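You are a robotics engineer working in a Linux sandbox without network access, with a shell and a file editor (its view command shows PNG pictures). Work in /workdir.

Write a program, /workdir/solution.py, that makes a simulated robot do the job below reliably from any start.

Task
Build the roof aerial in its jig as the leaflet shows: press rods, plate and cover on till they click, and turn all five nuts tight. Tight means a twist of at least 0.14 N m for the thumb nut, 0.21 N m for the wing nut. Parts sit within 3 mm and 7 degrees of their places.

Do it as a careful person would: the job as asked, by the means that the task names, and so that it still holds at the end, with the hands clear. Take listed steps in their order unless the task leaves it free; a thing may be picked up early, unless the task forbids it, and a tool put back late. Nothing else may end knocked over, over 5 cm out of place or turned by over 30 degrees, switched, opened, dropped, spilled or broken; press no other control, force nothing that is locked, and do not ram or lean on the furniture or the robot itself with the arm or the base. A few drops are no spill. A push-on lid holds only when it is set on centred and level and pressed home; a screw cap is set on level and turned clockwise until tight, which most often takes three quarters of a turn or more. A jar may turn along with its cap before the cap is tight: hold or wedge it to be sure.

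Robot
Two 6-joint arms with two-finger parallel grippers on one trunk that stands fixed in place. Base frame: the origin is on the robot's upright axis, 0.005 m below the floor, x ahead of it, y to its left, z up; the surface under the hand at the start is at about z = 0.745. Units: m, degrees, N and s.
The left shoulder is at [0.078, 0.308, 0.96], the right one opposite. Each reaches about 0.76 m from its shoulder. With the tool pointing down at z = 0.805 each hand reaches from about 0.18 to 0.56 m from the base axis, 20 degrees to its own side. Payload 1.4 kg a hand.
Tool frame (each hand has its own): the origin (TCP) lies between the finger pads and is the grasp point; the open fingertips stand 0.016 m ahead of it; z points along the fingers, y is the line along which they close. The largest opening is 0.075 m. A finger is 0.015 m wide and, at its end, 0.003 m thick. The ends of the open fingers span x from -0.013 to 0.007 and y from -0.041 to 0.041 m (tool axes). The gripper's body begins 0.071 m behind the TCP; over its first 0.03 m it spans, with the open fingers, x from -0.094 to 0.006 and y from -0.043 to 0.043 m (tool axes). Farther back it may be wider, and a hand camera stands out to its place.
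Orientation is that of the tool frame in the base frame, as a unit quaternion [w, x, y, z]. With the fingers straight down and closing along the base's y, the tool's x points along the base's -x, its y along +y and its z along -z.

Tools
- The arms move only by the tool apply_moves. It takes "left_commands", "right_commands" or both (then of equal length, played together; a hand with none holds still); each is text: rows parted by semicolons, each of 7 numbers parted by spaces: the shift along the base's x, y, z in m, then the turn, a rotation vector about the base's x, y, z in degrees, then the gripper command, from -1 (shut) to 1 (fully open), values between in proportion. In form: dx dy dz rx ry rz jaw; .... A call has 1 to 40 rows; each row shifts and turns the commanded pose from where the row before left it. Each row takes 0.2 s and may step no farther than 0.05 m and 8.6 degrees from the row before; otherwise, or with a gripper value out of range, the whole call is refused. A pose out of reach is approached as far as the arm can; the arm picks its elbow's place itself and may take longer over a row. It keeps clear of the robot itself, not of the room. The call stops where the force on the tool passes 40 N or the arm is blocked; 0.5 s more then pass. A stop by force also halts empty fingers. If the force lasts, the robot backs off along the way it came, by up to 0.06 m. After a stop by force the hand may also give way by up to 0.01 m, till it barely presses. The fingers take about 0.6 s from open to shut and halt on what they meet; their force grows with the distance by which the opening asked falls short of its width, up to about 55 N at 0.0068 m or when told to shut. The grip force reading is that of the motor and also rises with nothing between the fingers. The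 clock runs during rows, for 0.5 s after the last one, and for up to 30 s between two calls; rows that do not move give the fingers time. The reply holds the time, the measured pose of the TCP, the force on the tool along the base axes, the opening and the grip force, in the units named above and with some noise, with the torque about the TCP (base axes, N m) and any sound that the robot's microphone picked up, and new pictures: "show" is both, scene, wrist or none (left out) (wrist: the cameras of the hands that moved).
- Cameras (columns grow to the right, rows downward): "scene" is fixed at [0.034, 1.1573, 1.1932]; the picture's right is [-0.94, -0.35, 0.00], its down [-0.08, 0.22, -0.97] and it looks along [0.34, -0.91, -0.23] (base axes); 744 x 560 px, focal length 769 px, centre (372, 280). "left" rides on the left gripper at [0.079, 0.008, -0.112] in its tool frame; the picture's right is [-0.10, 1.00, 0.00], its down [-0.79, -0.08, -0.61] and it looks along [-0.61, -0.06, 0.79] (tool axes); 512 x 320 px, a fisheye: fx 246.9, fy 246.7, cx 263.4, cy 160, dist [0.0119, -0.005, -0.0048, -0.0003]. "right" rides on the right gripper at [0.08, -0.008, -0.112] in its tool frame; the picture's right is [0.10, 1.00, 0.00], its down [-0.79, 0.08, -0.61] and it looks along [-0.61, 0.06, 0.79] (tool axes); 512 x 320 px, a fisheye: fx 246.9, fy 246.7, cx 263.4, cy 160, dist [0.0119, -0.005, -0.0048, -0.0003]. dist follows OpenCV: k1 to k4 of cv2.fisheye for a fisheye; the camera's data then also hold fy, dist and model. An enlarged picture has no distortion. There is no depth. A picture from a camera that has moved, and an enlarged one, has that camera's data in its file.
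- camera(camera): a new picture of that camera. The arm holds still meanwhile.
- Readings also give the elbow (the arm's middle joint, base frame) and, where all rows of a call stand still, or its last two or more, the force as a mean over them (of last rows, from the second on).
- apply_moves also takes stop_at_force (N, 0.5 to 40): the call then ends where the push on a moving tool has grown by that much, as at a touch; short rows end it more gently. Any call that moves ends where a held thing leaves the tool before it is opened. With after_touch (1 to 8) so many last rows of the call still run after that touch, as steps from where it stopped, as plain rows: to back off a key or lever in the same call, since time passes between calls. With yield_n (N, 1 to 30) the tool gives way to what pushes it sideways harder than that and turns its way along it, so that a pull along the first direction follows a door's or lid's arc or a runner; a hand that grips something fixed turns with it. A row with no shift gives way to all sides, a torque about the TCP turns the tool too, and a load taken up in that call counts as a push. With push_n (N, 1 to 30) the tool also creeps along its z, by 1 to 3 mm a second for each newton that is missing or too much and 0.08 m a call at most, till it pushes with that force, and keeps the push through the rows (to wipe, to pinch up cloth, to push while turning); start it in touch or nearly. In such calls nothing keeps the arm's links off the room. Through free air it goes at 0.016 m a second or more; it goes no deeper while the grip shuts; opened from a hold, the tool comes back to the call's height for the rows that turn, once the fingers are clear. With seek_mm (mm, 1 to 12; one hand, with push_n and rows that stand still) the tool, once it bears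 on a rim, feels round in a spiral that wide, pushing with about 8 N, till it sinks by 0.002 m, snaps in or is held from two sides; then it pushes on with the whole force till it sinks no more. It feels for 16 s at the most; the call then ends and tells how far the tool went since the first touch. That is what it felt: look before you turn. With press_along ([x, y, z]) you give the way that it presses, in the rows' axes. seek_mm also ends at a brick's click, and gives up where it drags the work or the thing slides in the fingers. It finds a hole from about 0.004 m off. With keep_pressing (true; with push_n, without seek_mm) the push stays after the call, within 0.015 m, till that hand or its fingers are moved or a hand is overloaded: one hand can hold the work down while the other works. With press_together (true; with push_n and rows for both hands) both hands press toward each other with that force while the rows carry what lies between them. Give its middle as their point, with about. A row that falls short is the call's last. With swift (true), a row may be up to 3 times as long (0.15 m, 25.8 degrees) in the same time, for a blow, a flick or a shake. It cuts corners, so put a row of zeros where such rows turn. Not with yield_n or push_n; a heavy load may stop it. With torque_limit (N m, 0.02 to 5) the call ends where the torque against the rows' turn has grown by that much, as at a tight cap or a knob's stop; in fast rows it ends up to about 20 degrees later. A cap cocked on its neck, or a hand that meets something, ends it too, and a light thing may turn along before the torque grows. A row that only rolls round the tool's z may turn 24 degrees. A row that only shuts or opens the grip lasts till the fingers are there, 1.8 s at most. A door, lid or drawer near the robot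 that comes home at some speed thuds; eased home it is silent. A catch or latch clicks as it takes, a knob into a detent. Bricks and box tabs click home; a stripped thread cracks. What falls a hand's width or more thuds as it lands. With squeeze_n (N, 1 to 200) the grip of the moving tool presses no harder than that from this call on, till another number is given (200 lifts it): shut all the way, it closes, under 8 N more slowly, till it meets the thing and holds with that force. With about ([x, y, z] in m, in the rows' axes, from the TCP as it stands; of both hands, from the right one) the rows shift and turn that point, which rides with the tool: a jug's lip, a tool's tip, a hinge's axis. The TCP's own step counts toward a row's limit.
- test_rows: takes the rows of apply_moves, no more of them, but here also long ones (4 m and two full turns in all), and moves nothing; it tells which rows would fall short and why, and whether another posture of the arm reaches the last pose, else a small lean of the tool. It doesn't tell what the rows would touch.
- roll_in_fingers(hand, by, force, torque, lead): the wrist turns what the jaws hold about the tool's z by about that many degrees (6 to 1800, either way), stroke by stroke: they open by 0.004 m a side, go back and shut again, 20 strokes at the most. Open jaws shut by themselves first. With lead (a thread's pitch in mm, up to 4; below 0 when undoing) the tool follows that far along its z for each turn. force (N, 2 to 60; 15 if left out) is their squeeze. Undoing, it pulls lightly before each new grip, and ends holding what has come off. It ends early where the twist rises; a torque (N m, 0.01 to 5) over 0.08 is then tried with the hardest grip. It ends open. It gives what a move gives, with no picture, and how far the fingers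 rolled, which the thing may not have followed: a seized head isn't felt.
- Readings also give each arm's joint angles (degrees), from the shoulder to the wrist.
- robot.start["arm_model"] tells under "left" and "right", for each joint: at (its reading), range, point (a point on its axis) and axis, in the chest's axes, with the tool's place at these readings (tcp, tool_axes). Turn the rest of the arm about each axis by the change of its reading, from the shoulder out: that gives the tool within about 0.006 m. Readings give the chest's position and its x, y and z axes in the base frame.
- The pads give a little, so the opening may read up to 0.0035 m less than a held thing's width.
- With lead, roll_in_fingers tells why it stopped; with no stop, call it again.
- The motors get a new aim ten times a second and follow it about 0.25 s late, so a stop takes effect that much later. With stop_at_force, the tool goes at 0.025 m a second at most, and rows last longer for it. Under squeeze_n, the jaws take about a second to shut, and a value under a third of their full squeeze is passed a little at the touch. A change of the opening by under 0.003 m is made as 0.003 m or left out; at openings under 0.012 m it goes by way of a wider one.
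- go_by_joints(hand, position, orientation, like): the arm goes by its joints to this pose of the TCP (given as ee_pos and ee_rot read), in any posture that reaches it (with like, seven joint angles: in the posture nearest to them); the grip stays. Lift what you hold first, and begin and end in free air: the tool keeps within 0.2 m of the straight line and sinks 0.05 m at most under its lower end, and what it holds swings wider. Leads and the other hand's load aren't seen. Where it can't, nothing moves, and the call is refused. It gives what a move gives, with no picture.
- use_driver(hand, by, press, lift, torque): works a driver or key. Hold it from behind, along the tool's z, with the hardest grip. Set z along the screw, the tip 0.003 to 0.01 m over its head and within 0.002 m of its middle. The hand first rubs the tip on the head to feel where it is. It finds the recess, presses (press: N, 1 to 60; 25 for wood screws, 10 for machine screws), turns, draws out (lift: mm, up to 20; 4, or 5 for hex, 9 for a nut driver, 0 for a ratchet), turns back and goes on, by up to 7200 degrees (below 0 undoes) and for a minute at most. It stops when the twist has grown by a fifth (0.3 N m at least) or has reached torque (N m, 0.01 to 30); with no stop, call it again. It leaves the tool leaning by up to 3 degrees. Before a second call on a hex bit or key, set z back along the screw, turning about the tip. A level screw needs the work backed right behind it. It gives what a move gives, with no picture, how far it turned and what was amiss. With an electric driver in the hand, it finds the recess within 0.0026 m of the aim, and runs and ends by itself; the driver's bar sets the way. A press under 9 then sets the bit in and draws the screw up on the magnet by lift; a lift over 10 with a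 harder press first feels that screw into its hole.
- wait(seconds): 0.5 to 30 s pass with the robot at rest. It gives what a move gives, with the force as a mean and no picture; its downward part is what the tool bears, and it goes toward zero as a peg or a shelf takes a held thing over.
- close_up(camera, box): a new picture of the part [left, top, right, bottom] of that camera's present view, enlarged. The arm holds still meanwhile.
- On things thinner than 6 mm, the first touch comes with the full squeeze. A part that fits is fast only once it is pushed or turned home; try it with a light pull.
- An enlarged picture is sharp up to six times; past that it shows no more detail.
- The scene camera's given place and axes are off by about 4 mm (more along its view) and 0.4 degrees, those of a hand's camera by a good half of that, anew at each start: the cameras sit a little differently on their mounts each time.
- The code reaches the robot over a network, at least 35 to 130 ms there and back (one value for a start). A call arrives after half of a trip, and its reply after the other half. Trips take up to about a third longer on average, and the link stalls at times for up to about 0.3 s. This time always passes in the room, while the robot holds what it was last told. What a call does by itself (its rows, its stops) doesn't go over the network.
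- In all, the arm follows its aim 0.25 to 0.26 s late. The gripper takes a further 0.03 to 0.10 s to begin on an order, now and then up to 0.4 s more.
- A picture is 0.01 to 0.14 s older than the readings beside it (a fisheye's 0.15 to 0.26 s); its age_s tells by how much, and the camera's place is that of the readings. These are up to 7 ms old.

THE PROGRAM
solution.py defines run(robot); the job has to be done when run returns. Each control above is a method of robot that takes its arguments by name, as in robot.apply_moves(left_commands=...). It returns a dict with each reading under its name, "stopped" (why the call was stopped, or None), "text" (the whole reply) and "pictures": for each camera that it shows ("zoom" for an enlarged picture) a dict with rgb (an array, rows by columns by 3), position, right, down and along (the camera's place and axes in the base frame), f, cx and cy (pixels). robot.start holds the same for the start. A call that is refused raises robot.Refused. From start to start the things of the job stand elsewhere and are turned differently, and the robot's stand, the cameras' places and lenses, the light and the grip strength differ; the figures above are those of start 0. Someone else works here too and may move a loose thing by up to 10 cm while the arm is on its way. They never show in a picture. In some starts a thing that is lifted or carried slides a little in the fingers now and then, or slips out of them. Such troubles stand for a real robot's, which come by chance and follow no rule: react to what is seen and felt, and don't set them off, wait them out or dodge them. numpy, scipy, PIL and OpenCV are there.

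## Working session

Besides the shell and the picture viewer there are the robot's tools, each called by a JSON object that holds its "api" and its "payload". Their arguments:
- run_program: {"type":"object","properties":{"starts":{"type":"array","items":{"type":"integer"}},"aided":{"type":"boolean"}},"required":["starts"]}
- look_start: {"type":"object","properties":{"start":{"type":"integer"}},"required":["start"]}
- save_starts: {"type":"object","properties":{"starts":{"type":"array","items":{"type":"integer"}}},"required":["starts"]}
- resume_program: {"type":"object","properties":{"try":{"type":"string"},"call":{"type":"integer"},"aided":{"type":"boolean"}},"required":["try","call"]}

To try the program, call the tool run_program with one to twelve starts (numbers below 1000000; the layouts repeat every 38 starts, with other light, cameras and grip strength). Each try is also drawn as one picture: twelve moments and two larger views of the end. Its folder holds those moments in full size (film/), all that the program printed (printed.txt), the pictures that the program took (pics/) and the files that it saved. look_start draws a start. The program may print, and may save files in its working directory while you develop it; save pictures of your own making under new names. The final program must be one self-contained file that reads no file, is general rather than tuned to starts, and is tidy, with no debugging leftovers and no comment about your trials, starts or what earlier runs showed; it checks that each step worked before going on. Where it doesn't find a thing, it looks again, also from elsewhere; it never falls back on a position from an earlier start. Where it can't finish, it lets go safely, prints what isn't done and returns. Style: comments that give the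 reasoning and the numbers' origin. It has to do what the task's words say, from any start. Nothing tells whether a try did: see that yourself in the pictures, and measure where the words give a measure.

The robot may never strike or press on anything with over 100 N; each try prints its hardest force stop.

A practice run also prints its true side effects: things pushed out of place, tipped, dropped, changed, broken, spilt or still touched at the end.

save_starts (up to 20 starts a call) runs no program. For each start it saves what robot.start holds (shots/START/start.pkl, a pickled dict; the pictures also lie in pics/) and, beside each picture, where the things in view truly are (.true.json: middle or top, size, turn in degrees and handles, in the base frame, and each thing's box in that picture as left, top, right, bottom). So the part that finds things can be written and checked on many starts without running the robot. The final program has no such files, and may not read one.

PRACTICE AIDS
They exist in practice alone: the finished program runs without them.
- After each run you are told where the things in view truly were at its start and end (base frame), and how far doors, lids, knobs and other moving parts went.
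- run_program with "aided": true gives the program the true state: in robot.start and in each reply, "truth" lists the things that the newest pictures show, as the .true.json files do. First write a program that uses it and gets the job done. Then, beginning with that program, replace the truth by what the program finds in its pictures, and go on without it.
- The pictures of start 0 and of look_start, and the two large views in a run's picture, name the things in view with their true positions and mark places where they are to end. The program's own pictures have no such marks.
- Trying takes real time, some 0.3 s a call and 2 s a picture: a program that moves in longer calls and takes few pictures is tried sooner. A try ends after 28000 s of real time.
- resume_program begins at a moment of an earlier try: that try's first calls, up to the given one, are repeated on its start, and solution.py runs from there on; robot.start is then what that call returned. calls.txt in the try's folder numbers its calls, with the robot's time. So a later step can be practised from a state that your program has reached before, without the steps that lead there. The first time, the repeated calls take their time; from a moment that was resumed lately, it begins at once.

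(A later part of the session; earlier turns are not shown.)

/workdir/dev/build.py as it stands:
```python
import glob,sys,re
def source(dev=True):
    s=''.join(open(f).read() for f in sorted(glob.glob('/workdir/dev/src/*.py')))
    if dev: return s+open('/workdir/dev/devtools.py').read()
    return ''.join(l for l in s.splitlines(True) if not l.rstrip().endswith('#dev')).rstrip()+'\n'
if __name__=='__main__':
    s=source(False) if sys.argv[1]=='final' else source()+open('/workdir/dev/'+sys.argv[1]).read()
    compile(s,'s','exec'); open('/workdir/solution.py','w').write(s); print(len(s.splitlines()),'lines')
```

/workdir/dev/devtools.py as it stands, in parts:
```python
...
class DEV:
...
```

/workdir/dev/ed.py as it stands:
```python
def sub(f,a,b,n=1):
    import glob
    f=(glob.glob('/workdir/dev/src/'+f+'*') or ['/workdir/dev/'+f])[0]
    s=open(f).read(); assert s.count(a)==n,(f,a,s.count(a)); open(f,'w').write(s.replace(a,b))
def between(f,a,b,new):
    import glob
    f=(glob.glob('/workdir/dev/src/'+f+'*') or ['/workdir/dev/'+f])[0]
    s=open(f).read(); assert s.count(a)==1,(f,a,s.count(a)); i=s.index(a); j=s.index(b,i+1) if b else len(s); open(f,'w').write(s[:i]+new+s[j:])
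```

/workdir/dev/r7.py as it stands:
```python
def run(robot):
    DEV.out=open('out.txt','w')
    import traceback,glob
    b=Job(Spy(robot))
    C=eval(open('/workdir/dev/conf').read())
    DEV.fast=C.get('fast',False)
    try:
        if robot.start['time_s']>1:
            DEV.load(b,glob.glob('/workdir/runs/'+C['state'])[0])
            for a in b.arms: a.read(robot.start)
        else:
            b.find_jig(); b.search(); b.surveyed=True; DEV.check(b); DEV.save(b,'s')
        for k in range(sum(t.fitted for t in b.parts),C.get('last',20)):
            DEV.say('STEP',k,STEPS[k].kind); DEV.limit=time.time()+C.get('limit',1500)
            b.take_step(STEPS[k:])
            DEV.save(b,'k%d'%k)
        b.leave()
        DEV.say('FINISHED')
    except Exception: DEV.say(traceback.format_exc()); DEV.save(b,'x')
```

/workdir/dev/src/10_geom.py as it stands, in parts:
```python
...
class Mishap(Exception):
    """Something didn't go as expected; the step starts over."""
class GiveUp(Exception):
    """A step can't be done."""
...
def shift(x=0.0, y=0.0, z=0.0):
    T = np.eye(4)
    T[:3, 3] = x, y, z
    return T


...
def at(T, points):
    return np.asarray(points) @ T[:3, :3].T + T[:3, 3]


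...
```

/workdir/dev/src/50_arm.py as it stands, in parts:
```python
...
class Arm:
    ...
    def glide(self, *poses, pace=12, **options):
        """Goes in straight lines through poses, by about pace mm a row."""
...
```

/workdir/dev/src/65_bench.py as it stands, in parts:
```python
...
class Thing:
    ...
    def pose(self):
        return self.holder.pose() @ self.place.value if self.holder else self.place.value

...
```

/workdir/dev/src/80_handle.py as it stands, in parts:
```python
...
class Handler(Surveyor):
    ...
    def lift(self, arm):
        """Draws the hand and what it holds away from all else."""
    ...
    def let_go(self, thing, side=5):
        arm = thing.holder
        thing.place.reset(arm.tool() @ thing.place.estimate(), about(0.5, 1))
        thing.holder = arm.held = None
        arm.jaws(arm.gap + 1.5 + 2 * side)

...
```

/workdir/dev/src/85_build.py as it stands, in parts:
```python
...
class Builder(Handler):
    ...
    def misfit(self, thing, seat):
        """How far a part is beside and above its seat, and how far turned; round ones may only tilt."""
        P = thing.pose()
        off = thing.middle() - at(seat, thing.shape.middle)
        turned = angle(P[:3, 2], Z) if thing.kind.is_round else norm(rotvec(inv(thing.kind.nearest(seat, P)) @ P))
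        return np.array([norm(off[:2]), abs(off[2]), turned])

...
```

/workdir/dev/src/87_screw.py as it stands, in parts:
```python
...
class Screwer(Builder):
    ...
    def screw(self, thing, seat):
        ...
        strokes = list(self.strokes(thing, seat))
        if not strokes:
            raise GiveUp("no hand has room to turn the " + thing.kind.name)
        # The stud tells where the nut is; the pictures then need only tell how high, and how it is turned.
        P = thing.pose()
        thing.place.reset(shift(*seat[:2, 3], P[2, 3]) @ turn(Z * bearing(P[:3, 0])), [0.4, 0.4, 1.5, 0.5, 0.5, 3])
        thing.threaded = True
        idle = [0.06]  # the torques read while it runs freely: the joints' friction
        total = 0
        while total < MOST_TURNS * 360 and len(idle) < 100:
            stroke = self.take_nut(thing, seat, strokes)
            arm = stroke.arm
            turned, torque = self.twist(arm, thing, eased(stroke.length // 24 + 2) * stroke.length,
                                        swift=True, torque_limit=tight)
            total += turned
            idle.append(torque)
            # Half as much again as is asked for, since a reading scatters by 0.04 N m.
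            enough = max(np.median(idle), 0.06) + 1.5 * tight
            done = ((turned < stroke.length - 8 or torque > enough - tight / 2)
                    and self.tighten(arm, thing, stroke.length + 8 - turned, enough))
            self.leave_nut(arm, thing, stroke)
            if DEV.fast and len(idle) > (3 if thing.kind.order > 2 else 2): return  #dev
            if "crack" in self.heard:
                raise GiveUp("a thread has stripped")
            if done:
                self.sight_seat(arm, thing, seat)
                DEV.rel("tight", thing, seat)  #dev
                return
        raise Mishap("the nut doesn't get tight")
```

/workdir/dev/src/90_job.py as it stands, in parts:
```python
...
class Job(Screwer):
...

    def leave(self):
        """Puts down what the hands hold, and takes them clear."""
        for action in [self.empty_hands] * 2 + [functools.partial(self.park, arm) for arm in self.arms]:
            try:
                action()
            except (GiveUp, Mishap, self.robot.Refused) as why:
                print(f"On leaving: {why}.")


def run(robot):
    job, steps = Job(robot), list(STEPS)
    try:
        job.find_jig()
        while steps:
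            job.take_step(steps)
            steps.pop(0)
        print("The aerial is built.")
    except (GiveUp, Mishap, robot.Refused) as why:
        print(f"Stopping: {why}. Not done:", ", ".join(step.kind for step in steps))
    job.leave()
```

```bash
cd /workdir/dev; cat src/50_arm*; sed -n 1,25p src/10_geom*
```

```text
# ----------------------------------------------------------------------------
# The arms
# ----------------------------------------------------------------------------

# Each joint's place on the link before it and its axis, from robot.start["arm_model"].
LINKS = [((0, 0, 0), Z), ((20, 0, 0), Y), ((0, 0, 264), Y),
         ((-60, 0, 245), Y), ((0, 0, 74), -X), ((0, 0, 0), -Z)]
WRIST_TO_TCP = np.array([44, 0, 166.3])
# The joints' ranges less a little; the elbow is straight at 13.8 degrees.
LOWEST = np.array([-140, -85, 17, -87, -87, -117])
HIGHEST = np.array([140, 115, 160, 87, 87, 117])
# N m for each degree by which a joint is kept from its aim, from pressing on the mat.
STIFFNESS = np.array([80, 80, 80, 10, 10, 10]) * RAD
# The play by which a link trails its motor, and the links' masses (link, kg, place);
# both from fitting the camera's true poses to the readings.
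BACKLASH = np.array([0.155, 0.02, 0.02, 0.02, 0.05, 0.05])
MASSES = [(1, 1.3, (0, 0, 130)), (2, 0.9, (-50, 0, 120)), (3, 0.45, (0, 0, 55)),
          (4, 0.36, (0, 0, 0)), (5, 0.7, (0, 0, 70))]
# By how much friction keeps an unloaded joint from its aim, from the readings at rest.
DEAD_BAND = np.array([0.39, 0.42, 0.35, 0.5, 0.58, 0.6])
# A joint's miss that isn't worth a move, as each move comes with noise of its own.
NEAR_ENOUGH = np.array([0.04, 0.04, 0.04, 0.1, 0.12, 0.2])
# What that fit leaves unexplained at the tool.
SLACK = about(0.5, 0.1)

WIDEST = 75
EMPTY = 1  # a narrower gap holds nothing: a nut's wing, the thinnest thing here, reads 2
FINGERTIP = 16


def finger_piece(*sections):
    return Solid([(x, y, z) for z, back, thick in sections for x in (back, 6.5) for y in (0, thick)])


# The finger on the tool's +y side when shut: a blade that grows to a wide root.
FINGER = Shape([finger_piece((16, -5, 2.4), (0, -18, 5), (-12, -29, 7)),
                finger_piece((-12, -29, 7), (-42, -61, 16.5), (-55, -75, 20.5), (-68, -75, 20.5)),
                finger_piece((-42, -61, 16.5), (-53, -94.5, 20), (-68, -94.5, 20))], spacing=8)
# The gripper's body, the wrist, the camera's stalk and the camera.
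PALM = Shape([box((-94.5, 6.5), 43, (-88, -63)), tube((-44, 0, -88), (-44, 0, -195), 31),
              box((-20, 80), 13, (-129, -115)), box((71, 105), 22, (-139, -105))], spacing=8)


def links(q):
    """The poses of the six links and of the tool, from the shoulder."""
    poses = [np.eye(4)]
    for (place, axis), a in zip(LINKS, q):
        poses.append(poses[-1] @ shift(*place) @ turn(axis * a))
    return poses[1:] + [poses[-1] @ shift(*WRIST_TO_TCP)]


def jacobian(q):
    """The tool's nudge, in its own axes, for one degree of each joint."""
    *poses, tool = links(q)
    return np.array([carry(inv(tool) @ T)[:, 3:] @ axis for T, (_, axis) in zip(poses, LINKS)]).T


def gravity(q):
    """The torque (N m) that the arm's weight puts on each joint."""
    poses = np.array(links(q)[:6])
    axes = np.einsum("nij,nj->ni", poses[:, :3, :3], [axis for _, axis in LINKS])
    torque = np.zeros(6)
    for k, kg, place in MASSES:
        lever = (at(poses[k], place) - poses[:, :3, 3]) / 1000
        torque[:k + 1] += 9.8 * kg * (lever[:, 0] * axes[:, 1] - lever[:, 1] * axes[:, 0])[:k + 1]
    return torque


def joint_angles(T):
    """The angles for one or many tool poses; out of reach, the elbow comes out straight."""
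    R = T[..., :3, :3]
    wrist = T[..., :3, 3] - R @ WRIST_TO_TCP
    q0 = np.arctan2(wrist[..., 1], wrist[..., 0])
    c, s = np.cos(q0)[..., None], np.sin(q0)[..., None]
    out, side = c * R[..., 0, :] + s * R[..., 1, :], c * R[..., 1, :] - s * R[..., 0, :]
    q4 = np.arcsin(side[..., 2].clip(-1, 1))
    q5 = np.arctan2(-side[..., 0], side[..., 1])
    pitch = (np.arctan2(out[..., 2], R[..., 2, 2]) + 1) % (2 * np.pi) - 1
    r = np.hypot(wrist[..., 0], wrist[..., 1]) - 20 - 74 * np.sin(pitch)
    z = wrist[..., 2] - 74 * np.cos(pitch)
    upper, fore = 264, np.hypot(245, 60)
    bend = np.arccos(((r * r + z * z - upper ** 2 - fore ** 2) / (2 * upper * fore)).clip(-1, 1))
    q1 = np.arctan2(r, z) - np.arctan2(fore * np.sin(bend), upper + fore * np.cos(bend))
    q2 = bend + np.arctan2(60, 245)
    return np.stack([q0, q1, q2, pitch - q1 - q2, q4, q5], -1) / RAD


HOME = np.array([0, 15, 90, 75, 0, 0])
STRETCHED = 70  # with the elbow straighter than this, the readings get worse
HOME_SLOPES = links(HOME)[-1][:3, :3] @ jacobian(HOME)[:3]


def offsets(q):
    """The tool's shift (mm) that comes with a degree's error in each joint's zero.

    Camera measurements show that the tool's place reads true in the home posture whatever
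    the zeros are, and that this offset's outward part fades as the elbow straightens.
    """
    heading, tilt = q[..., 0] * RAD, (q[..., 1] + (q[..., 2] - 13.8) / 2) * RAD
    out = np.stack([np.sin(tilt) * np.cos(heading), np.sin(tilt) * np.sin(heading), np.cos(tilt)], -1)
    faded = 0.019 * (STRETCHED - q[..., 2:3]).clip(0) * out
    return faded[..., None] * (out @ HOME_SLOPES)[..., None, :] - HOME_SLOPES


def rotation_of(columns):
    u, _, vt = np.linalg.svd(np.array(columns).T)
    T = np.eye(4)
    T[:3, :3] = u @ vt
    return T


def eased(count):
    """Fractions of a way, closer together at both ends so that the soft arm doesn't swing."""
    steps = np.minimum(np.minimum(np.arange(count) + 1, count - np.arange(count) - 0.3), 2)
    return np.cumsum(steps) / steps.sum()


class Arm:
    """One arm: where its tool truly is, and moves to true poses in the world."""

    def __init__(self, robot, side, belief, jig, heard):
        self.robot, self.side, self.jig, self.heard = robot, side, jig, heard
        self.sign = s = 1 if side == "left" else -1
        self.shoulder = shift(60, 300 * s, 960)
        # The camera's given pose on the tool, to more digits than the data sheet has.
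        place = (80.44, 8.36, -111.5) if s > 0 else (78.65, -8.27, -112.97)
        self.given_mount = shift(*place) @ rotation_of(
            [(-0.0975 * s, 0.9952, 0), (-0.7871, -0.0771 * s, -0.612), (-0.6091, -0.0597 * s, 0.7909)])
        # The readings are off by how the arm is bolted on, by each joint's zero and
        # by how far its gears give under load (degrees for each N m).
        self.root = Unknown(belief, self.shoulder, about(3.5, 0.6))
        self.zero = Unknown(belief, np.zeros(6), [0.5, 0.5, 0.5, 3, 3, 3])
        self.give = Unknown(belief, np.array([0, 0.06, 0.06, 0.6, 1.4, 0]), [0, 0.03, 0.03, 0.3, 0.4, 0])
        self.mount = Unknown(belief, self.given_mount, about(2, 0.3))
        self.slack = Unknown(belief, np.eye(4), SLACK)
        self.aside = np.array([35 * s, 0, 88, 80, 0, 0])  # a posture out of the other arm's way
        self.mat = TEAL
        self.held = self.grip = None
        self.opening = WIDEST
        self.play = np.zeros(6)  # how far each link trails its motor
        self.trim = np.zeros(6)  # what has been learnt of each joint's droop
        self.motors = None
        self.read(robot.start)
        self.goal = self.q
        self.aim = self.shoulder @ links(self.q)[-1]
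        self.adrift = False

    def read(self, reply):
        w, x, y, z = reply[self.side + "_ee_rot"]
        T = shift(*np.multiply(reply[self.side + "_ee_pos"], 1000))
        T[:3, :3] = Rotation.from_quat([x, y, z, w]).as_matrix()
        self.motors = joint_angles(inv(self.shoulder) @ T)
        self.gap = reply[self.side + "_finger_gap"] * 1000
        self.reply = reply

    @property
    def q(self):
        return self.motors - self.play

    def sag(self, q):
        return self.zero.value + self.give.value * gravity(q)

    def stand(self):
        return inv(self.jig.value) @ self.root.value

    def reach(self, q):
        """The tool's true pose from the shoulder at these readings."""
        return shift(*offsets(q) @ self.zero.value) @ links(q + self.sag(q))[-1]

    def tool(self):
        q, T = self.q, self.reach(self.q)
        J = jacobian(q + self.sag(q)) @ (self.zero.J + gravity(q)[:, None] * self.give.J)
        J[:3] += T[:3, :3].T @ offsets(q) @ self.zero.J
        return self.jig.estimate().inverse() @ self.root.estimate() @ Estimate(T, J) @ self.slack.estimate()

    def camera(self):
        return self.tool() @ self.mount.estimate()

    def pose(self, q=None):
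        return self.stand() @ self.reach(self.q if q is None else q) @ self.slack.value

    def rough_angles(self, T, sag=None, rounds=2):
        """The readings for one or many tool poses, to a degree or so."""
        T, sag = inv(self.stand()) @ T, self.zero.value if sag is None else sag
        place, q = T[..., :3, 3].copy(), HOME
        for _ in range(rounds):
            T[..., :3, 3] = place - offsets(q) @ self.zero.value
            q = joint_angles(T) - sag
        return q

    def angles(self, T):
        return self.rough_angles(T @ inv(self.slack.value), self.sag(self.rough_angles(T)), 5)

    def send(self, aims, **options):
        """Plays one row for each set of joint angles; tells whether all of them ran."""
        rows, jaw = [], min(2 * self.opening / WIDEST - 1, 1)
        for q in aims:
            T = self.aim if q is None else self.shoulder @ links(q.clip(LOWEST, HIGHEST))[-1]
            size = max(norm((T - self.aim)[:3, 3]) / 49, norm(rotvec(T @ inv(self.aim))) / 8.5)
            for left in range(int(size / (3 if options.get("swift") else 1)) + 1, 0, -1):
                # The robot takes a row to 0.1 mm and 0.01 degrees; the aim follows what it takes.
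                step = ((T - self.aim)[:3, 3] / left).round(1)
                spin = (rotvec(T @ inv(self.aim)) / left).round(2)
                self.aim = shift(*step) @ turn_about(self.aim[:3, 3], spin) @ self.aim
                rows.append(" ".join(f"{v:.4f}" for v in [*step / 1000, *spin, jaw]))
        for first in range(0, len(rows), 40):
            commands = {self.side + "_commands": ";".join(rows[first:first + 40])}
            if not self.take(self.robot.apply_moves(**commands, **options)):
                return False
        return True

    def listen(self, reply):
        self.heard += re.findall(r"\w+", " ".join(re.findall(r"heard:(.*)", reply["text"])))
        return reply

    def take(self, reply):
        before = links(self.q)[-1]
        self.read(reply)
        moved = as_six(inv(before) @ links(self.q)[-1])
        self.slack.fade(0.98 * np.exp(-norm(moved[:3]) / 150 - norm(moved[3:]) / 40),
                        SLACK * (1 + max(STRETCHED - self.q[2], 0) / 18))
        self.listen(reply)
        short = bool(reply["stopped"]) or "out of reach" in reply["text"]
        if short:
            # The commanded pose is now known only roughly.
            self.goal, self.aim, self.adrift = self.q, self.shoulder @ links(self.q)[-1], True
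        if self.held and self.gap < EMPTY:
            raise Mishap("it has slipped from the fingers")
        return not short

    def follow(self, goals, load=None, touching=False, urge=0, **options):
        """Goes through joint angles, aiming ahead by what friction holds back.

        load is a force and torque (N, N m, tool axes) for each goal, to bear on whatever is touched.
        urge is how much farther still to aim each joint that goes that way.
        """
        aims, q, play = [], self.q, self.play
        turning_point, heading = q, np.zeros(6)
        for k, goal in enumerate(goals):
            # A joint that is near enough gets an aim in the middle of its dead band, and so rests.
            way = np.sign(goal - q) * (abs(goal - q) > NEAR_ENOUGH)
            turning_point = np.where(way * heading < 0, q, turning_point)
            q, play, heading = np.where(way, [goal, BACKLASH * way, way], [q, play, heading])
            band = DEAD_BAND + 0.065 * abs(gravity(goal)) + (urge * way).clip(0)
            aims.append(q + play + band * way + self.trim)
            if load is not None:
                aims[-1] += (load[k] / about(1000 * RAD, 1)) @ jacobian(goal) * (1 / STIFFNESS + self.give.value)
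        self.goal = goals[-1]
        first = self.q  #dev
        done = self.send(aims, **options)
        # A link stays where it last turned round till its motor has taken up the play.
        self.play = (self.motors - turning_point).clip(-BACKLASH, BACKLASH)
        DEV.log.append(dict(side=self.side, n=len(goals), first=first, goal=self.goal, q=self.q, trim=self.trim.copy(), touch=touching or load is not None, swift=options.get('swift'), call=DEV.calls))  #dev
        if done and not touching and load is None and not options:
            self.trim = (self.trim + 0.06 * (q + play - self.motors).clip(-0.6, 0.6)).clip(-0.5, 0.5)
        return done

    def glide(self, *poses, pace=12, **options):
        """Goes in straight lines through poses, by about pace mm a row."""
        goals, start = [], self.pose()
        for T in poses:
            way = as_six(inv(start) @ T)
            count = max(norm(way[:3]) / pace, norm(way[3:]) / 7)
            goals += [self.angles(start @ nudge(way * t)) for t in eased(int(count * 1.3) + 1)]
            start = T
        # The last row is doubled, so that the arm is at rest for the next picture.
        return self.follow(goals + goals[-1:], **options)

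    def bear_down(self, poses, forces, point, **options):
        """Goes through poses, a row each, pressing down with so many newtons at a point of the tool."""
        pushes = [-force * T[2, :3] for T, force in zip(poses, forces)]
        load = [np.r_[push, np.cross(point / 1000, push)] for push in pushes]
        return self.follow([self.angles(T) for T in poses], load, **options)

    def swing(self, *stops, speed=1):
        """Goes quickly through free air, by way of joint angles."""
        goals, start = [], self.q
        for stop in stops:
            way = jacobian((start + stop) / 2) @ (stop - start)
            count = max(norm(way[:3]) / 42, norm(way[3:]) / 18, abs(stop - start)[:5].max() / 8)
            goals += [start + (stop - start) * t for t in eased(int(count / speed + 2.2))]
            start = stop
        return self.follow(goals, swift=True)

    def settle(self, T, sideways, upright, points=(Z * FINGERTIP,), tries=6, **options):
        """Closes in on a pose till these points of the tool miss it by no more than so many mm."""
        urge = 0
        for _ in range(tries):
            miss = at(self.pose(), points) - at(T, points)
            if norm(miss[:, :2], axis=1).max() < sideways and abs(miss[:, 2].mean()) < upright:
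                break
            # A joint that friction has stopped short wouldn't stir for the same aim again.
            short = (self.goal - self.q).clip(-0.35, 0.35)
            urge = urge * (urge * short > 0) + 0.6 * short
            self.glide(T, urge=urge, **options)
        DEV.say("   settle", _, (at(self.pose(), points) - at(T, points)).ravel())  #dev

    def is_caught(self):
        """Whether the tool is twice as far from its goal as it ever stays in free air."""
        return norm((self.pose() - self.pose(self.goal))[:3, 3]) > 14

    def regain(self):
        """Sets the commanded pose outright after a call that was cut short; in free air only."""
        if self.adrift:
            x, y, z, w = Rotation.from_matrix(self.aim[:3, :3]).as_quat()
            try:
                self.adrift = not self.take(self.robot.go_by_joints(
                    hand=self.side, position=list(self.aim[:3, 3] / 1000), orientation=[w, x, y, z],
                    like=self.reply[self.side + "_joint angles"]))
            except self.robot.Refused:
                pass

    def jaws(self, opening):
        self.opening = float(np.clip(opening, 0, WIDEST))
        self.send([None])

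    def grips(self, grip):
        """Whether the shut fingers are as far apart as they should be for a grip."""
        return max(EMPTY, grip.width - 6) < self.gap < grip.width + 3

    def snap(self, frame=None):
        """A picture from the hand camera, enlarged to a frame if one is given."""
        if frame is None:
            reply = self.robot.camera(camera=self.side)
        else:
            reply = self.robot.close_up(camera=self.side, box=[int(v) for v in frame])
        data = self.listen(reply)["pictures"][self.side if frame is None else "zoom"]
        # The camera's data hold the tool's reading to one more digit than a move's reply.
        given = shift(*np.multiply(data["position"], 1000)) @ rotation_of(
            [data["right"], data["down"], data["along"]])
        self.motors = joint_angles(inv(self.shoulder) @ given @ inv(self.given_mount))
        return Picture(data)

    def hides(self, points, margin=2.5):
        """Which points, in the camera's axes, lie behind the gripper."""
        points, eye = at(self.mount.value, points), self.mount.value[:3, 3]
        hidden = PALM.hides(points, eye, margin, 1)
        for s in SIDES:
            mirror, apart = np.array([1, s, 1]), Y * self.gap / 2
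            hidden |= FINGER.hides(points * mirror - apart, eye * mirror - apart, margin)
        return hidden


import copy
import functools
import itertools
import re
from collections import namedtuple

import cv2
import numpy as np
from scipy.spatial import ConvexHull, KDTree
from scipy.spatial.transform import Rotation


class Mishap(Exception):
    """Something didn't go as expected; the step starts over."""


class GiveUp(Exception):
    """A step can't be done."""


# ----------------------------------------------------------------------------
# Poses: 4 x 4 matrices. Lengths are in mm and angles in degrees throughout;
# only the calls to the robot are in metres.
# ----------------------------------------------------------------------------
```

```bash
cd /workdir/runs; grep -H " tight " 03[5-9]*/out.txt 04*/out.txt | sed 's/ M \[[^]]*\]//; s/  */ /g' | cut -c1-170; sed -n 87,110p ../dev/devtools.py
```

```text
038_start3/out.txt:[275 377s w707] tight [ -0.2 0.8 0.1 0.4 -0.5 -18.9]
039_start1/out.txt:[772 981s w1652] tight [ 0. 0. 0.1 -0.1 0.1 -178.9]
039_start1/out.txt:[908 1180s w2023] tight [ 0.1 -0.2 0.6 -0.1 -0.4 12.4]
039_start1/out.txt:[1321 1747s w2966] tight [ 0.1 -0.8 -0.5 -0.3 -0.8 168.8]
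039_start1/out.txt:[1500 2010s w3553] tight [ -0.1 -0.7 0.7 0.7 -0. -28.4]
039_start1/out.txt:[1626 2198s w3957] tight [ 0.1 -0.9 1.8 -0.4 -0.4 136.2]
039_start14/out.txt:[661 858s w1469] tight [ 0.1 -0.1 0.3 -0.1 0.2 121.1]
039_start14/out.txt:[774 1023s w1857] tight [ 0. -0.2 0.4 0.1 0.2 88.6]
039_start14/out.txt:[1178 1551s w2859] tight [ -0. -0.3 -0.2 -0.5 0.6 -174.7]
039_start14/out.txt:[1399 1854s w3397] tight [ -0.1 -0.5 0.4 0. 0.4 -55.6]
039_start14/out.txt:[1606 2133s w3940] tight [ 0.1 -0.4 0.2 -0. 0.1 -0.8]
def _rel(s,t,seat,a=None):
    a=a or t.holder; r=as_six(inv(shift(*seat[:3,3]))@t.pose()@inv(seat)@shift(*seat[:3,3]))
    DEV.say('    ',s,r,*(('F',a.reply[a.side+'_wrist_force'],'M',a.reply[a.side+'_ft_torque'],'gap',a.gap) if a else ()))
DEV.rel=_rel
```

```bash
cd /workdir/dev; cat > e.py <<'E'
from ed import *
sub('87','''        total = 0
''','''        total = stalls = 0
''')
sub('87','''                DEV.rel("tight", thing, seat)  #dev
                return
''','''                DEV.rel("tight", thing, seat)  #dev
                # A finger that meets something raises the torque too, so a nut that looks high is tried again.
                stalls += 1
                if self.misfit(thing, seat)[1] < 2 or stalls > 2:
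                    return
''')
between('90','    def leave(self):','def run(robot):','''    def lower_here(self, arm):
        """The last resort for a part that can't be carried off: it is lowered onto what is beneath."""
        if arm.held:
            points, cloud = at(arm.held.pose(), arm.held.shape.cloud), self.cloud()
            beneath = cloud[KDTree(points[:, :2]).query(cloud[:, :2])[0] < 10, 2].max(initial=0)
            arm.glide(shift(0, 0, min(beneath + 3 - points[:, 2].min(), 0)) @ arm.pose(), touching=True)
            self.let_go(arm.held)
            self.lift(arm)

    def leave(self):
        """Puts down what the hands hold, and takes them clear."""
        for action in [self.empty_hands] * 2 + [functools.partial(act, arm) for act in (self.lower_here, self.park)
                                                for arm in self.arms]:
            try:
                action()
            except (GiveUp, Mishap, self.robot.Refused) as why:
                print(f"On leaving: {why}.")


''')
E
cat ed.py; python e.py; tail -45 src/90_job.py; cat src/65_bench.py src/67_path.py
```

```text
def sub(f,a,b,n=1):
    import glob
    f=(glob.glob('/workdir/dev/src/'+f+'*') or ['/workdir/dev/'+f])[0]
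    s=open(f).read(); assert s.count(a)==n,(f,a,s.count(a)); open(f,'w').write(s.replace(a,b))
def between(f,a,b,new):
    import glob
    f=(glob.glob('/workdir/dev/src/'+f+'*') or ['/workdir/dev/'+f])[0]
    s=open(f).read(); assert s.count(a)==1,(f,a,s.count(a)); i=s.index(a); j=s.index(b,i+1) if b else len(s); open(f,'w').write(s[:i]+new+s[j:])
                if self.lost:
                    self.search(self.lost.kind, self.lost)
                    self.lost = None
                if not self.loose(step):
                    self.search(self.kinds[step.kind])
                if not self.loose(step):
                    raise GiveUp(f"the {step.kind} isn't to be found")
                self.make_room(steps)
                return self.do_step(step)
            except Mishap as mishap:
                print(f"At the {step.kind}: {mishap}.")
                DEV.say("MISHAP", mishap)  #dev
        raise GiveUp(f"the {step.kind} went wrong again and again")

    def lower_here(self, arm):
        """The last resort for a part that can't be carried off: it is lowered onto what is beneath."""
        if arm.held:
            points, cloud = at(arm.held.pose(), arm.held.shape.cloud), self.cloud()
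            beneath = cloud[KDTree(points[:, :2]).query(cloud[:, :2])[0] < 10, 2].max(initial=0)
            arm.glide(shift(0, 0, min(beneath + 3 - points[:, 2].min(), 0)) @ arm.pose(), touching=True)
            self.let_go(arm.held)
            self.lift(arm)

    def leave(self):
        """Puts down what the hands hold, and takes them clear."""
        for action in [self.empty_hands] * 2 + [functools.partial(act, arm) for act in (self.lower_here, self.park)
                                                for arm in self.arms]:
            try:
                action()
            except (GiveUp, Mishap, self.robot.Refused) as why:
                print(f"On leaving: {why}.")


def run(robot):
    job, steps = Job(robot), list(STEPS)
    try:
        job.find_jig()
        while steps:
            job.take_step(steps)
            steps.pop(0)
        print("The aerial is built.")
    except (GiveUp, Mishap, robot.Refused) as why:
        print(f"Stopping: {why}. Not done:", ", ".join(step.kind for step in steps))
    job.leave()

# ----------------------------------------------------------------------------
# The bench: what is where, measuring it, and moving about without touching it
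# ----------------------------------------------------------------------------

# The leaflet on its stand behind the jig, the window sill above it, and the wall.
BACKDROP = Shape([Solid([(x, y, z) for x, z in ((192, 0), (316, 265), (400, 0)) for y in (-198, 228)]),
                  box((330, 400), 600, (235, 290)), box((400, 450), 600, (0, 600))], spacing=50)
# The robot's platform and shoulders, in its base frame.
TRUNK = Shape([box((-200, 160), 440, (780, 860))]
              + [tube((60, 300 * s, 860), (60, 300 * s, 1020), 62) for s in SIDES], spacing=50)

# How a loose thing may differ from its last known pose, and a held one from its last hold.
STRAY = [3, 3, 0.2, 0.3, 0.3, 4]
SLIP = [2, 0.7, 2, 2, 5, 2]
# True fits find two thirds or more of their edges; a wrong shape finds little over half.
CONVINCING = 0.62


class Thing:
    def __init__(self, kind, belief):
        self.kind, self.shape = kind, kind.shape
        self.place = Unknown(belief, np.eye(4), about(0, 0))  # in its holder's axes, or the world's
        self.holder = None
        self.known = self.handy = self.threaded = self.fitted = False
        self.presses = 0  # since it was last set on

    def pose(self):
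        return self.holder.pose() @ self.place.value if self.holder else self.place.value

    def middle(self):
        return at(self.pose(), self.shape.middle)

    def level_spread(self, spread):
        """A covariance for its pose, from deviations along and about the world's axes."""
        return covariance(spread, inv(self.pose()) @ shift(*self.middle()))


class Bench:
    def __init__(self, robot):
        self.robot = robot
        self.belief = Belief(12 + len(STEPS))
        # The jig in the base frame: somewhere on the table ahead, within the arms' reach.
        self.stand = Unknown(self.belief, shift(430, 0, 750), [90, 110, 12, 0.1, 0.1, 12])
        self.heard = []
        self.arms = [Arm(robot, side, self.belief, self.stand, self.heard) for side in ("left", "right")]
        self.fisheye = Lens(robot.start["pictures"]["left"])
        self.kinds = make_kinds()
        self.jig = Thing(Kind("jig", jig_shape(), None, 1, []), self.belief)
        self.jig.known = self.jig.fitted = True
        self.parts = [Thing(self.kinds[step.kind], self.belief) for step in STEPS]
        self.rests = np.empty((0, 3))  # the blocks on which thin parts lay
        self.tried = []  # the tool poses at which the present step has been tried
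        self.eyes = []  # from where things were last looked for
        self.surveyed = False
        self.lost = None  # a part that has just gone missing
        self.unseen = 0  # pictures in a row in which the aerial wasn't found

    def standing(self, but=None):
        return [t for t in [self.jig, *self.parts] if t.known and not t.holder and t is not but]

    def cloud(self, but=None):
        return np.concatenate([at(t.pose(), t.shape.cloud) for t in self.standing(but)])

    # --- measuring

    def seen_by(self, arm, thing):
        """The thing's pose in the axes of the arm's camera."""
        camera = arm.mount.estimate() if thing.holder else arm.camera()
        return camera.inverse() @ thing.place.estimate()

    def screens(self, but=None):
        """The shapes and poses of all that may hide something, the robot's own trunk too."""
        return [(t.shape, t.pose()) for t in self.standing(but)] + [(TRUNK, inv(self.stand.value))]

    def sight_test(self, arm, but=None, margin=0.3):
        """A function that tells which points, in the camera's axes, nothing hides."""
        camera = arm.pose() @ arm.mount.value
        held = [(arm.held.shape, arm.held.pose())] if arm.held not in (None, but) else []
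        others = [(shape, inv(P) @ camera) for shape, P in self.screens(but) + held]

        def in_sight(points):
            clear = ~arm.hides(points, 2.2 + margin / 2)
            rays = unit(points)
            for shape, T in others:
                near = norm(np.cross(rays, at(inv(T), shape.middle)), axis=1) < shape.radius + 2 * margin
                near = np.flatnonzero(near & clear)
                if len(near):
                    clear[near] = ~shape.hides(at(T, points[near] - rays[near]), T[:3, 3], margin)
            return clear

        return in_sight

    def screened(self, arm, T, point, but=None):
        """The share of a nut's breadth round a point that other things hide, with the tool at T."""
        points = np.array([at(T, arm.mount.value[:3, 3])] + [point + 13 * level(a) for a in range(0, 360, 30)])
        others = [(shape, at(inv(P), points)) for shape, P in self.screens(but)]
        return np.any([shape.hides(p[1:], p[0]) for shape, p in others], 0).mean()

    def close_up(self, arm, points, margin=8):
        """A picture that takes in these points of the world and a margin (mm) round them."""
        points = at(inv(arm.pose() @ arm.mount.value), points)
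        uv = self.fisheye.pixels(points)
        size = np.ptp(uv, axis=0).max() + 2 * margin * self.fisheye.f[0] / norm(points, axis=1).mean()
        # A frame of 86 pixels is enlarged six times, past which it shows no more.
        half = np.clip(size, 86, 230) // 2
        middle = np.clip((uv.min(0) + uv.max(0)) // 2, half, self.fisheye.size - half)
        return arm.snap([*(middle - half), *(middle + half)])

    def colour_match(self, arm, fit, kind):
        """1 if the fitted shape covers the colours that it should, else less."""
        def share(test, points, hidden=1.0):
            points = at(fit.T, points)
            seen = fit.picture.shows(points) & fit.in_sight(points)
            tints = sample(fit.picture.chroma, fit.picture.pixels(points[None]))[0] - arm.mat
            return test(tints[seen]).mean() if seen.sum() > 8 else hidden

        own, solids = kind.colour, fit.shape.solids
        if kind.is_rod:
            # The bare tube may cover a fifth of the clip and over half of an end cap.
            clip, *caps = (share(lambda t: leans_to(t, own), solids[k].surface(2)) for k in (0, 4, 6))
            fit.note = int(clip * 100), int(min(caps) * 100)  #dev
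            return min(1, 0.4 + 0.8 * clip) * min(1, 0.85 + 0.5 * min(caps))
        solid = share(lambda t: norm(t, axis=1) > OFF_MAT * 0.7, fit.shape.cloud)
        # Glare whitens brass, so only a wrong colour counts against a fit.
        wrong = max(share(lambda t: has_colour(t, colour), solids[0].surface(2), 0)
                    for colour in (RED, YELLOW, BLUE) if colour != own)
        fit.note = int(solid * 100), int(wrong * 100)  #dev
        return min(1, solid / 0.55) * min(1, 1.2 - 0.5 * wrong)

    def measure(self, arm, picture, thing, least=0.4):
        """Fits a thing to a picture and takes the result in; tells whether it was there."""
        def predict():
            return self.seen_by(arm, thing)

        if thing.holder:
            doubt = covariance(SLIP, inv(thing.place.value) @ shift(0, 0, 10))
        else:
            doubt = thing.level_spread(about(0.7, 0.1 if thing is self.jig else 0.7) if thing.fitted else STRAY)
        guess, in_sight = predict(), self.sight_test(arm, thing)
        spread = self.belief.spread(guess) + doubt
        fit = Fit(picture, thing.shape, guess.T, spread, in_sight).best()
        if thing.fitted and fit.score < CONVINCING and fit.length > 80:
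            # The arm may be farther from its readings than was thought.
            wider = Fit(picture, thing.shape, guess.T, spread + covariance(about(4, 0)), in_sight).best()
            fit = wider if wider.score > max(CONVINCING, fit.score + 0.08) else fit
        if not thing.fitted and not thing.holder and thing.kind.is_rod:
            fit.score *= self.colour_match(arm, fit, thing.kind)
        if fit.score >= least:
            T, noise = fit.reading()
            if thing is self.jig:
                # So slim a thing doesn't show how it is rolled about its length.
                noise = noise + covariance([0, 0, 0, 0, 5, 0], shift(0, 0, BOOM_TOP))
            surprise = self.belief.surprise(guess, T, noise)  #dev
            for share in (0.01, 0.1, 1):
                if self.belief.surprise(guess, T, noise) > 4.5:
                    if thing.fitted:
                        arm.slack.loosen(covariance(about(5, 1)) * share)
                    if thing is not self.jig:
                        thing.place.loosen(doubt * share)
            self.belief.update(predict, T, noise)
        DEV.fit(self, arm, thing, fit, guess, locals().get("surprise"))  #dev
        return fit.score >= least

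    def look(self, arm, thing, margin=8):
        picture = self.close_up(arm, at(thing.pose(), thing.shape.corners), margin)
        return self.measure(arm, picture, thing)

    def measure_hold(self, thing):
        """Measures how a part sits in the fingers; tells whether that worked."""
        if self.look(thing.holder, thing):
            return True
        thing.place.loosen(9 * covariance(SLIP, inv(thing.place.value)))
        return self.look(thing.holder, thing, 20)

    # --- keeping clear

    def reach_cost(self, arm, T):
        """For tool poses: near 0 in the middle of the joints' ranges, infinite at their ends."""
        q = arm.rough_angles(T)
        # The elbow keeps well bent: near straight, a millimetre moves it by degrees.
        room = np.minimum(q - LOWEST, HIGHEST - q) - [5, 5, 17, 2.5, 2.5, 2.5]
        strain = (STRETCHED - q[..., 2]).clip(0) / 45
        return np.where(room.min(-1) > 0, 0.4 * np.exp(-abs(room) / 8).sum(-1) + strain ** 2, np.inf)

    def clearance(self, T, gap, cloud, floor=0.0):
        """How far the hand at pose T keeps from the points and the floor.

        Its pose is known to a degree or two, so less counts the farther from the fingertips.
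        """
        tip = Z * FINGERTIP
        hand = hand_points(gap)
        room = (at(T, hand)[:, 2] - floor - 0.03 * (FINGERTIP - hand[:, 2])).min()
        points = at(inv(T), cloud)
        points = points[(abs(points - [0, 0, -90]) < [130, 80, 130]).all(1)]
        for shape, p in ((FINGER, np.c_[points[:, 0], abs(points[:, 1]) - gap / 2, points[:, 2]]),
                         (PALM, points[points[:, 2] < -35])):
            if len(p):
                room = min(room, (shape.distance(p) - 0.03 * abs(p - tip)[:, 2]).min())
        return room

    def elbow_room(self, arm, T, cloud, q=None):
        """How far the wrist keeps from everything, and the hand from the backdrop and the robot itself."""
        hand = at(T, hand_points(arm.gap))
        poses = [arm.stand() @ link for link in links(arm.rough_angles(T) if q is None else q)]
        motor = at(poses[3], [[-45, 0, 74]])
        upper = at(inv(poses[1]), hand)
        upper[:, 2] -= upper[:, 2].clip(0, 264)
        return min(BACKDROP.distance(hand).min() - 4, BACKDROP.distance(motor).min() - 55, motor[0, 2] - 50,
                   norm(cloud[cloud[:, 2] > motor[0, 2] - 70] - motor, axis=1).min(initial=999) - 50,
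                   TRUNK.distance(at(self.stand.value, hand)).min() - 16, norm(upper, axis=1).min() - 55)

    def way_out(self, T, gap, cloud, thing=None, least=-np.inf):
        """Two shifts that draw the hand at T, with a part, away through the most room; none if that's too little."""
        cloud = cloud[norm(cloud - T[:3, 3], axis=1) < 280]
        P = thing and thing.pose()
        near = thing and cloud[norm(cloud - thing.middle(), axis=1) < thing.shape.radius + 130]

        @functools.cache
        def room(*offset):
            own = np.inf
            if thing:
                points = at(inv(P), near - offset)
                points = points[norm(points - thing.shape.middle, axis=1) < thing.shape.radius + 6]
                own = thing.shape.distance(points).min(initial=own)
            return own if own < least else min(own, self.clearance(shift(*offset) @ T, gap, cloud, -99), 9)

        def cages(offset):
            points = at(inv(T), near - offset)
            points = points[(abs(points + Z * 30) < [95, gap / 2, 38]).all(1)]
            return FINGER.distance(points * [1, 0, 1] + Y).min(initial=1) < 0

        # What lies under something else has to come out sideways first.
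        sidesteps = [3 * Z + far * level(a) for far in (8, 18, 35, 55, 80) for a in range(0, 360, 45) if thing]
        best, way = np.inf, None
        for first, away in itertools.product([3 * Z, -3 * T[:3, 2]] + sidesteps, (Z, unit(Z - T[:3, 2]), -T[:3, 2])):
            last, tightness = first + away * STANDOFF, 0
            for offset in [*np.linspace(0, first, 3 + int(norm(first) / 10))[1:-1], *np.linspace(first, last, 7)]:
                tightness += np.exp(-room(*offset) / 3) if room(*offset) > least else np.inf
                if tightness >= best - 0.2:
                    break
            else:
                # Whatever else is still between the fingers would come along.
                if not (thing and cages(last)):
                    best, way = tightness, (first, last)
            if best < 0.9 or way and np.isfinite(least):
                break
        return way

    def travel(self, arm, T):
        """Takes the tool to a pose over everything that stands between."""
        for other in self.arms:
            if other is not arm:
                self.park(other)
        self.swing(arm, arm.angles(T).clip(LOWEST, HIGHEST))

    def park(self, arm):
        if abs(arm.goal - arm.aside).max() > 5:
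            self.swing(arm, arm.aside)
        # Whatever stops the other arm also resets this one's commanded pose.
        arm.adrift = True

    def swing(self, arm, end):
        opening = arm.opening
        for _ in range(3):
            arm.regain()
            start = arm.goal
            way, margin = Pathfinder(self, arm, end).way()
            DEV.say("swing", arm.side, len(way), margin)  #dev
            # Where it is tight, the hand goes slowly, and its fingers open only on arrival.
            tight = margin < WIDE_BERTH and not arm.held and abs(opening - arm.gap) > 3
            if tight:
                arm.jaws(min(opening, arm.gap))
            if arm.swing(*way, speed=np.sqrt(margin / WIDE_BERTH)) and not arm.is_caught():
                if arm.opening != opening:
                    arm.jaws(opening)
                return
            # Something is in the way, perhaps because the load has shifted in the fingers.
            DEV.say("  !! caught", arm.q - arm.goal)  #dev
            back = [start, *way][-2] - arm.q
            arm.swing(arm.q + back * min(1, 40 / (abs(back) @ SWEEP)), speed=0.3)
            if arm.held:
                self.measure_hold(arm.held)
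        raise Mishap("the arm is stopped on its way")


@functools.lru_cache(64)
def hand_points(gap):
    finger = FINGER.corners + Y * gap / 2
    return np.concatenate([finger, finger * [1, -1, 1], PALM.corners])


WIDE_BERTH = 22  # mm of room for a swing at full speed, in which the soft arm cuts corners
SWEEP = np.array([8, 8, 5, 4, 3, 2])  # about how many mm a degree of each joint moves the hand


class Pathfinder:
    """Finds joint angles by way of which an arm gets to others without touching anything."""

    def __init__(self, bench, arm, end):
        self.bench, self.arm, self.start, self.end = bench, arm, arm.goal, end
        self.cloud = bench.cloud()[::2]

    def room(self, q, margin):
        """How far the arm, its hand and what that holds keep from everything."""
        arm, T = self.arm, self.arm.pose(q)
        gap = arm.gap if arm.held else (max if margin == WIDE_BERTH else min)(arm.gap, arm.opening)
        room = min(self.bench.clearance(T, gap, self.cloud), 2 * self.bench.elbow_room(arm, T, self.cloud, q) + 12)
        if arm.held:
            P, shape = T @ arm.held.place.value, arm.held.shape
            near = self.cloud[norm(self.cloud - at(P, shape.middle), axis=1) < shape.radius + margin]
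            room = min(at(P, shape.corners)[:, 2].min(), shape.distance(at(inv(P), near)).min(initial=room))
        return room

    def leg_test(self, margin):
        """A function that tells whether a leg keeps a margin; near the way's ends, less will do."""
        def palm(q):
            return at(self.arm.pose(q), PALM.corners[::4])

        ends = [(palm(q), min(self.room(q, margin), 2) - 3) for q in (self.start, self.end)]

        def need(q):
            here = palm(q)
            return min(margin, *(least + norm(here - end, axis=1).mean() * margin / 65 for end, least in ends))

        def is_clear(a, b):
            steps = np.linspace(b, a, int(abs(b - a) @ SWEEP / (margin + 5)) + 2, endpoint=False)
            return all(self.room(q, margin) >= need(q) for k in (0, 2, 1, 3) for q in steps[k::4])

        return is_clear

    def angles(self, T):
        return self.arm.angles(T).clip(LOWEST + [3, 3, 17, 3, 3, 3], HIGHEST - 3)

    def raised(self, q, height):
        T = self.arm.pose(q)
        inward = (self.arm.stand() - T)[:3, 3] * [1, 1, 0]
        lift = Z + unit(inward) * np.clip((norm(inward) - 330) / 500, -0.3, 0.5)
        return self.angles(shift(*lift * (height - T[2, 3])) @ T) if height > T[2, 3] + 5 else q

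    def overhead(self, is_clear):
        """Yields the straight way and those up, over and down, as far as they are clear."""
        start, end = self.start, self.end
        ways = [[end]]
        for height in (100, 130, 160, 200, 250, 300):
            a, b = self.raised(start, height), self.raised(end, height)
            ways += [[self.raised((start + end) / 2, height), end], [a, b, end],
                     [a, self.raised((a + b) / 2, height + 20), b, end]]
        for way in ways:
            way = [q for q, last in zip(way, [start, *way]) if q is not last]
            if all(map(is_clear, [start, *way], way)):
                yield way

    def winding(self, is_clear):
        """Yields the ways that come of growing trees of random legs from both ends till they meet."""
        random = np.random.default_rng(0)
        trees = [[self.start]], [[self.end]]
        for k in range(1500):
            own, other = trees[k % 2], trees[1 - k % 2]
            branch = own[random.integers(len(own), size=2).max()]
            T = self.arm.pose(branch[-1] + (HOME - branch[-1]) * random.uniform(0, 0.15, 6))
            q = self.angles(shift(*random.normal(Z * 20, 25)) @ T @ turn(random.normal(0, 8, 3)))
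            if is_clear(branch[-1], q):
                own.append(branch + [q])
                meeting = min(other[-8:], key=lambda stops: abs(stops[-1] - q) @ SWEEP * random.uniform(1, 2))
                if is_clear(q, meeting[-1]):
                    stops = (own[-1] + meeting[::-1])[::-1 if k % 2 else 1]
                    kept = [0]
                    while kept[-1] < len(stops) - 1:
                        kept.append(next((n for n in range(len(stops) - 1, kept[-1] + 1, -1)
                                          if is_clear(stops[kept[-1]], stops[n])), kept[-1] + 1))
                    yield [stops[n] for n in kept[1:]]

    def way(self):
        """The stops on a clear way, and the margin that it keeps."""
        for margin, ways in ((WIDE_BERTH, self.overhead), (10, self.overhead), (10, self.winding),
                             (4, self.overhead), (3, self.winding)):
            for way in ways(self.leg_test(margin)):
                return way, margin
        raise GiveUp("no clear way for the arm")
```

```bash
cd /workdir/dev; cat > e.py <<'E'
from ed import *
sub('67','raise GiveUp("no clear way for the arm")','raise Mishap("the arm has no clear way")')
E
python e.py; python build.py r7.py
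```

```text
2860 lines
```

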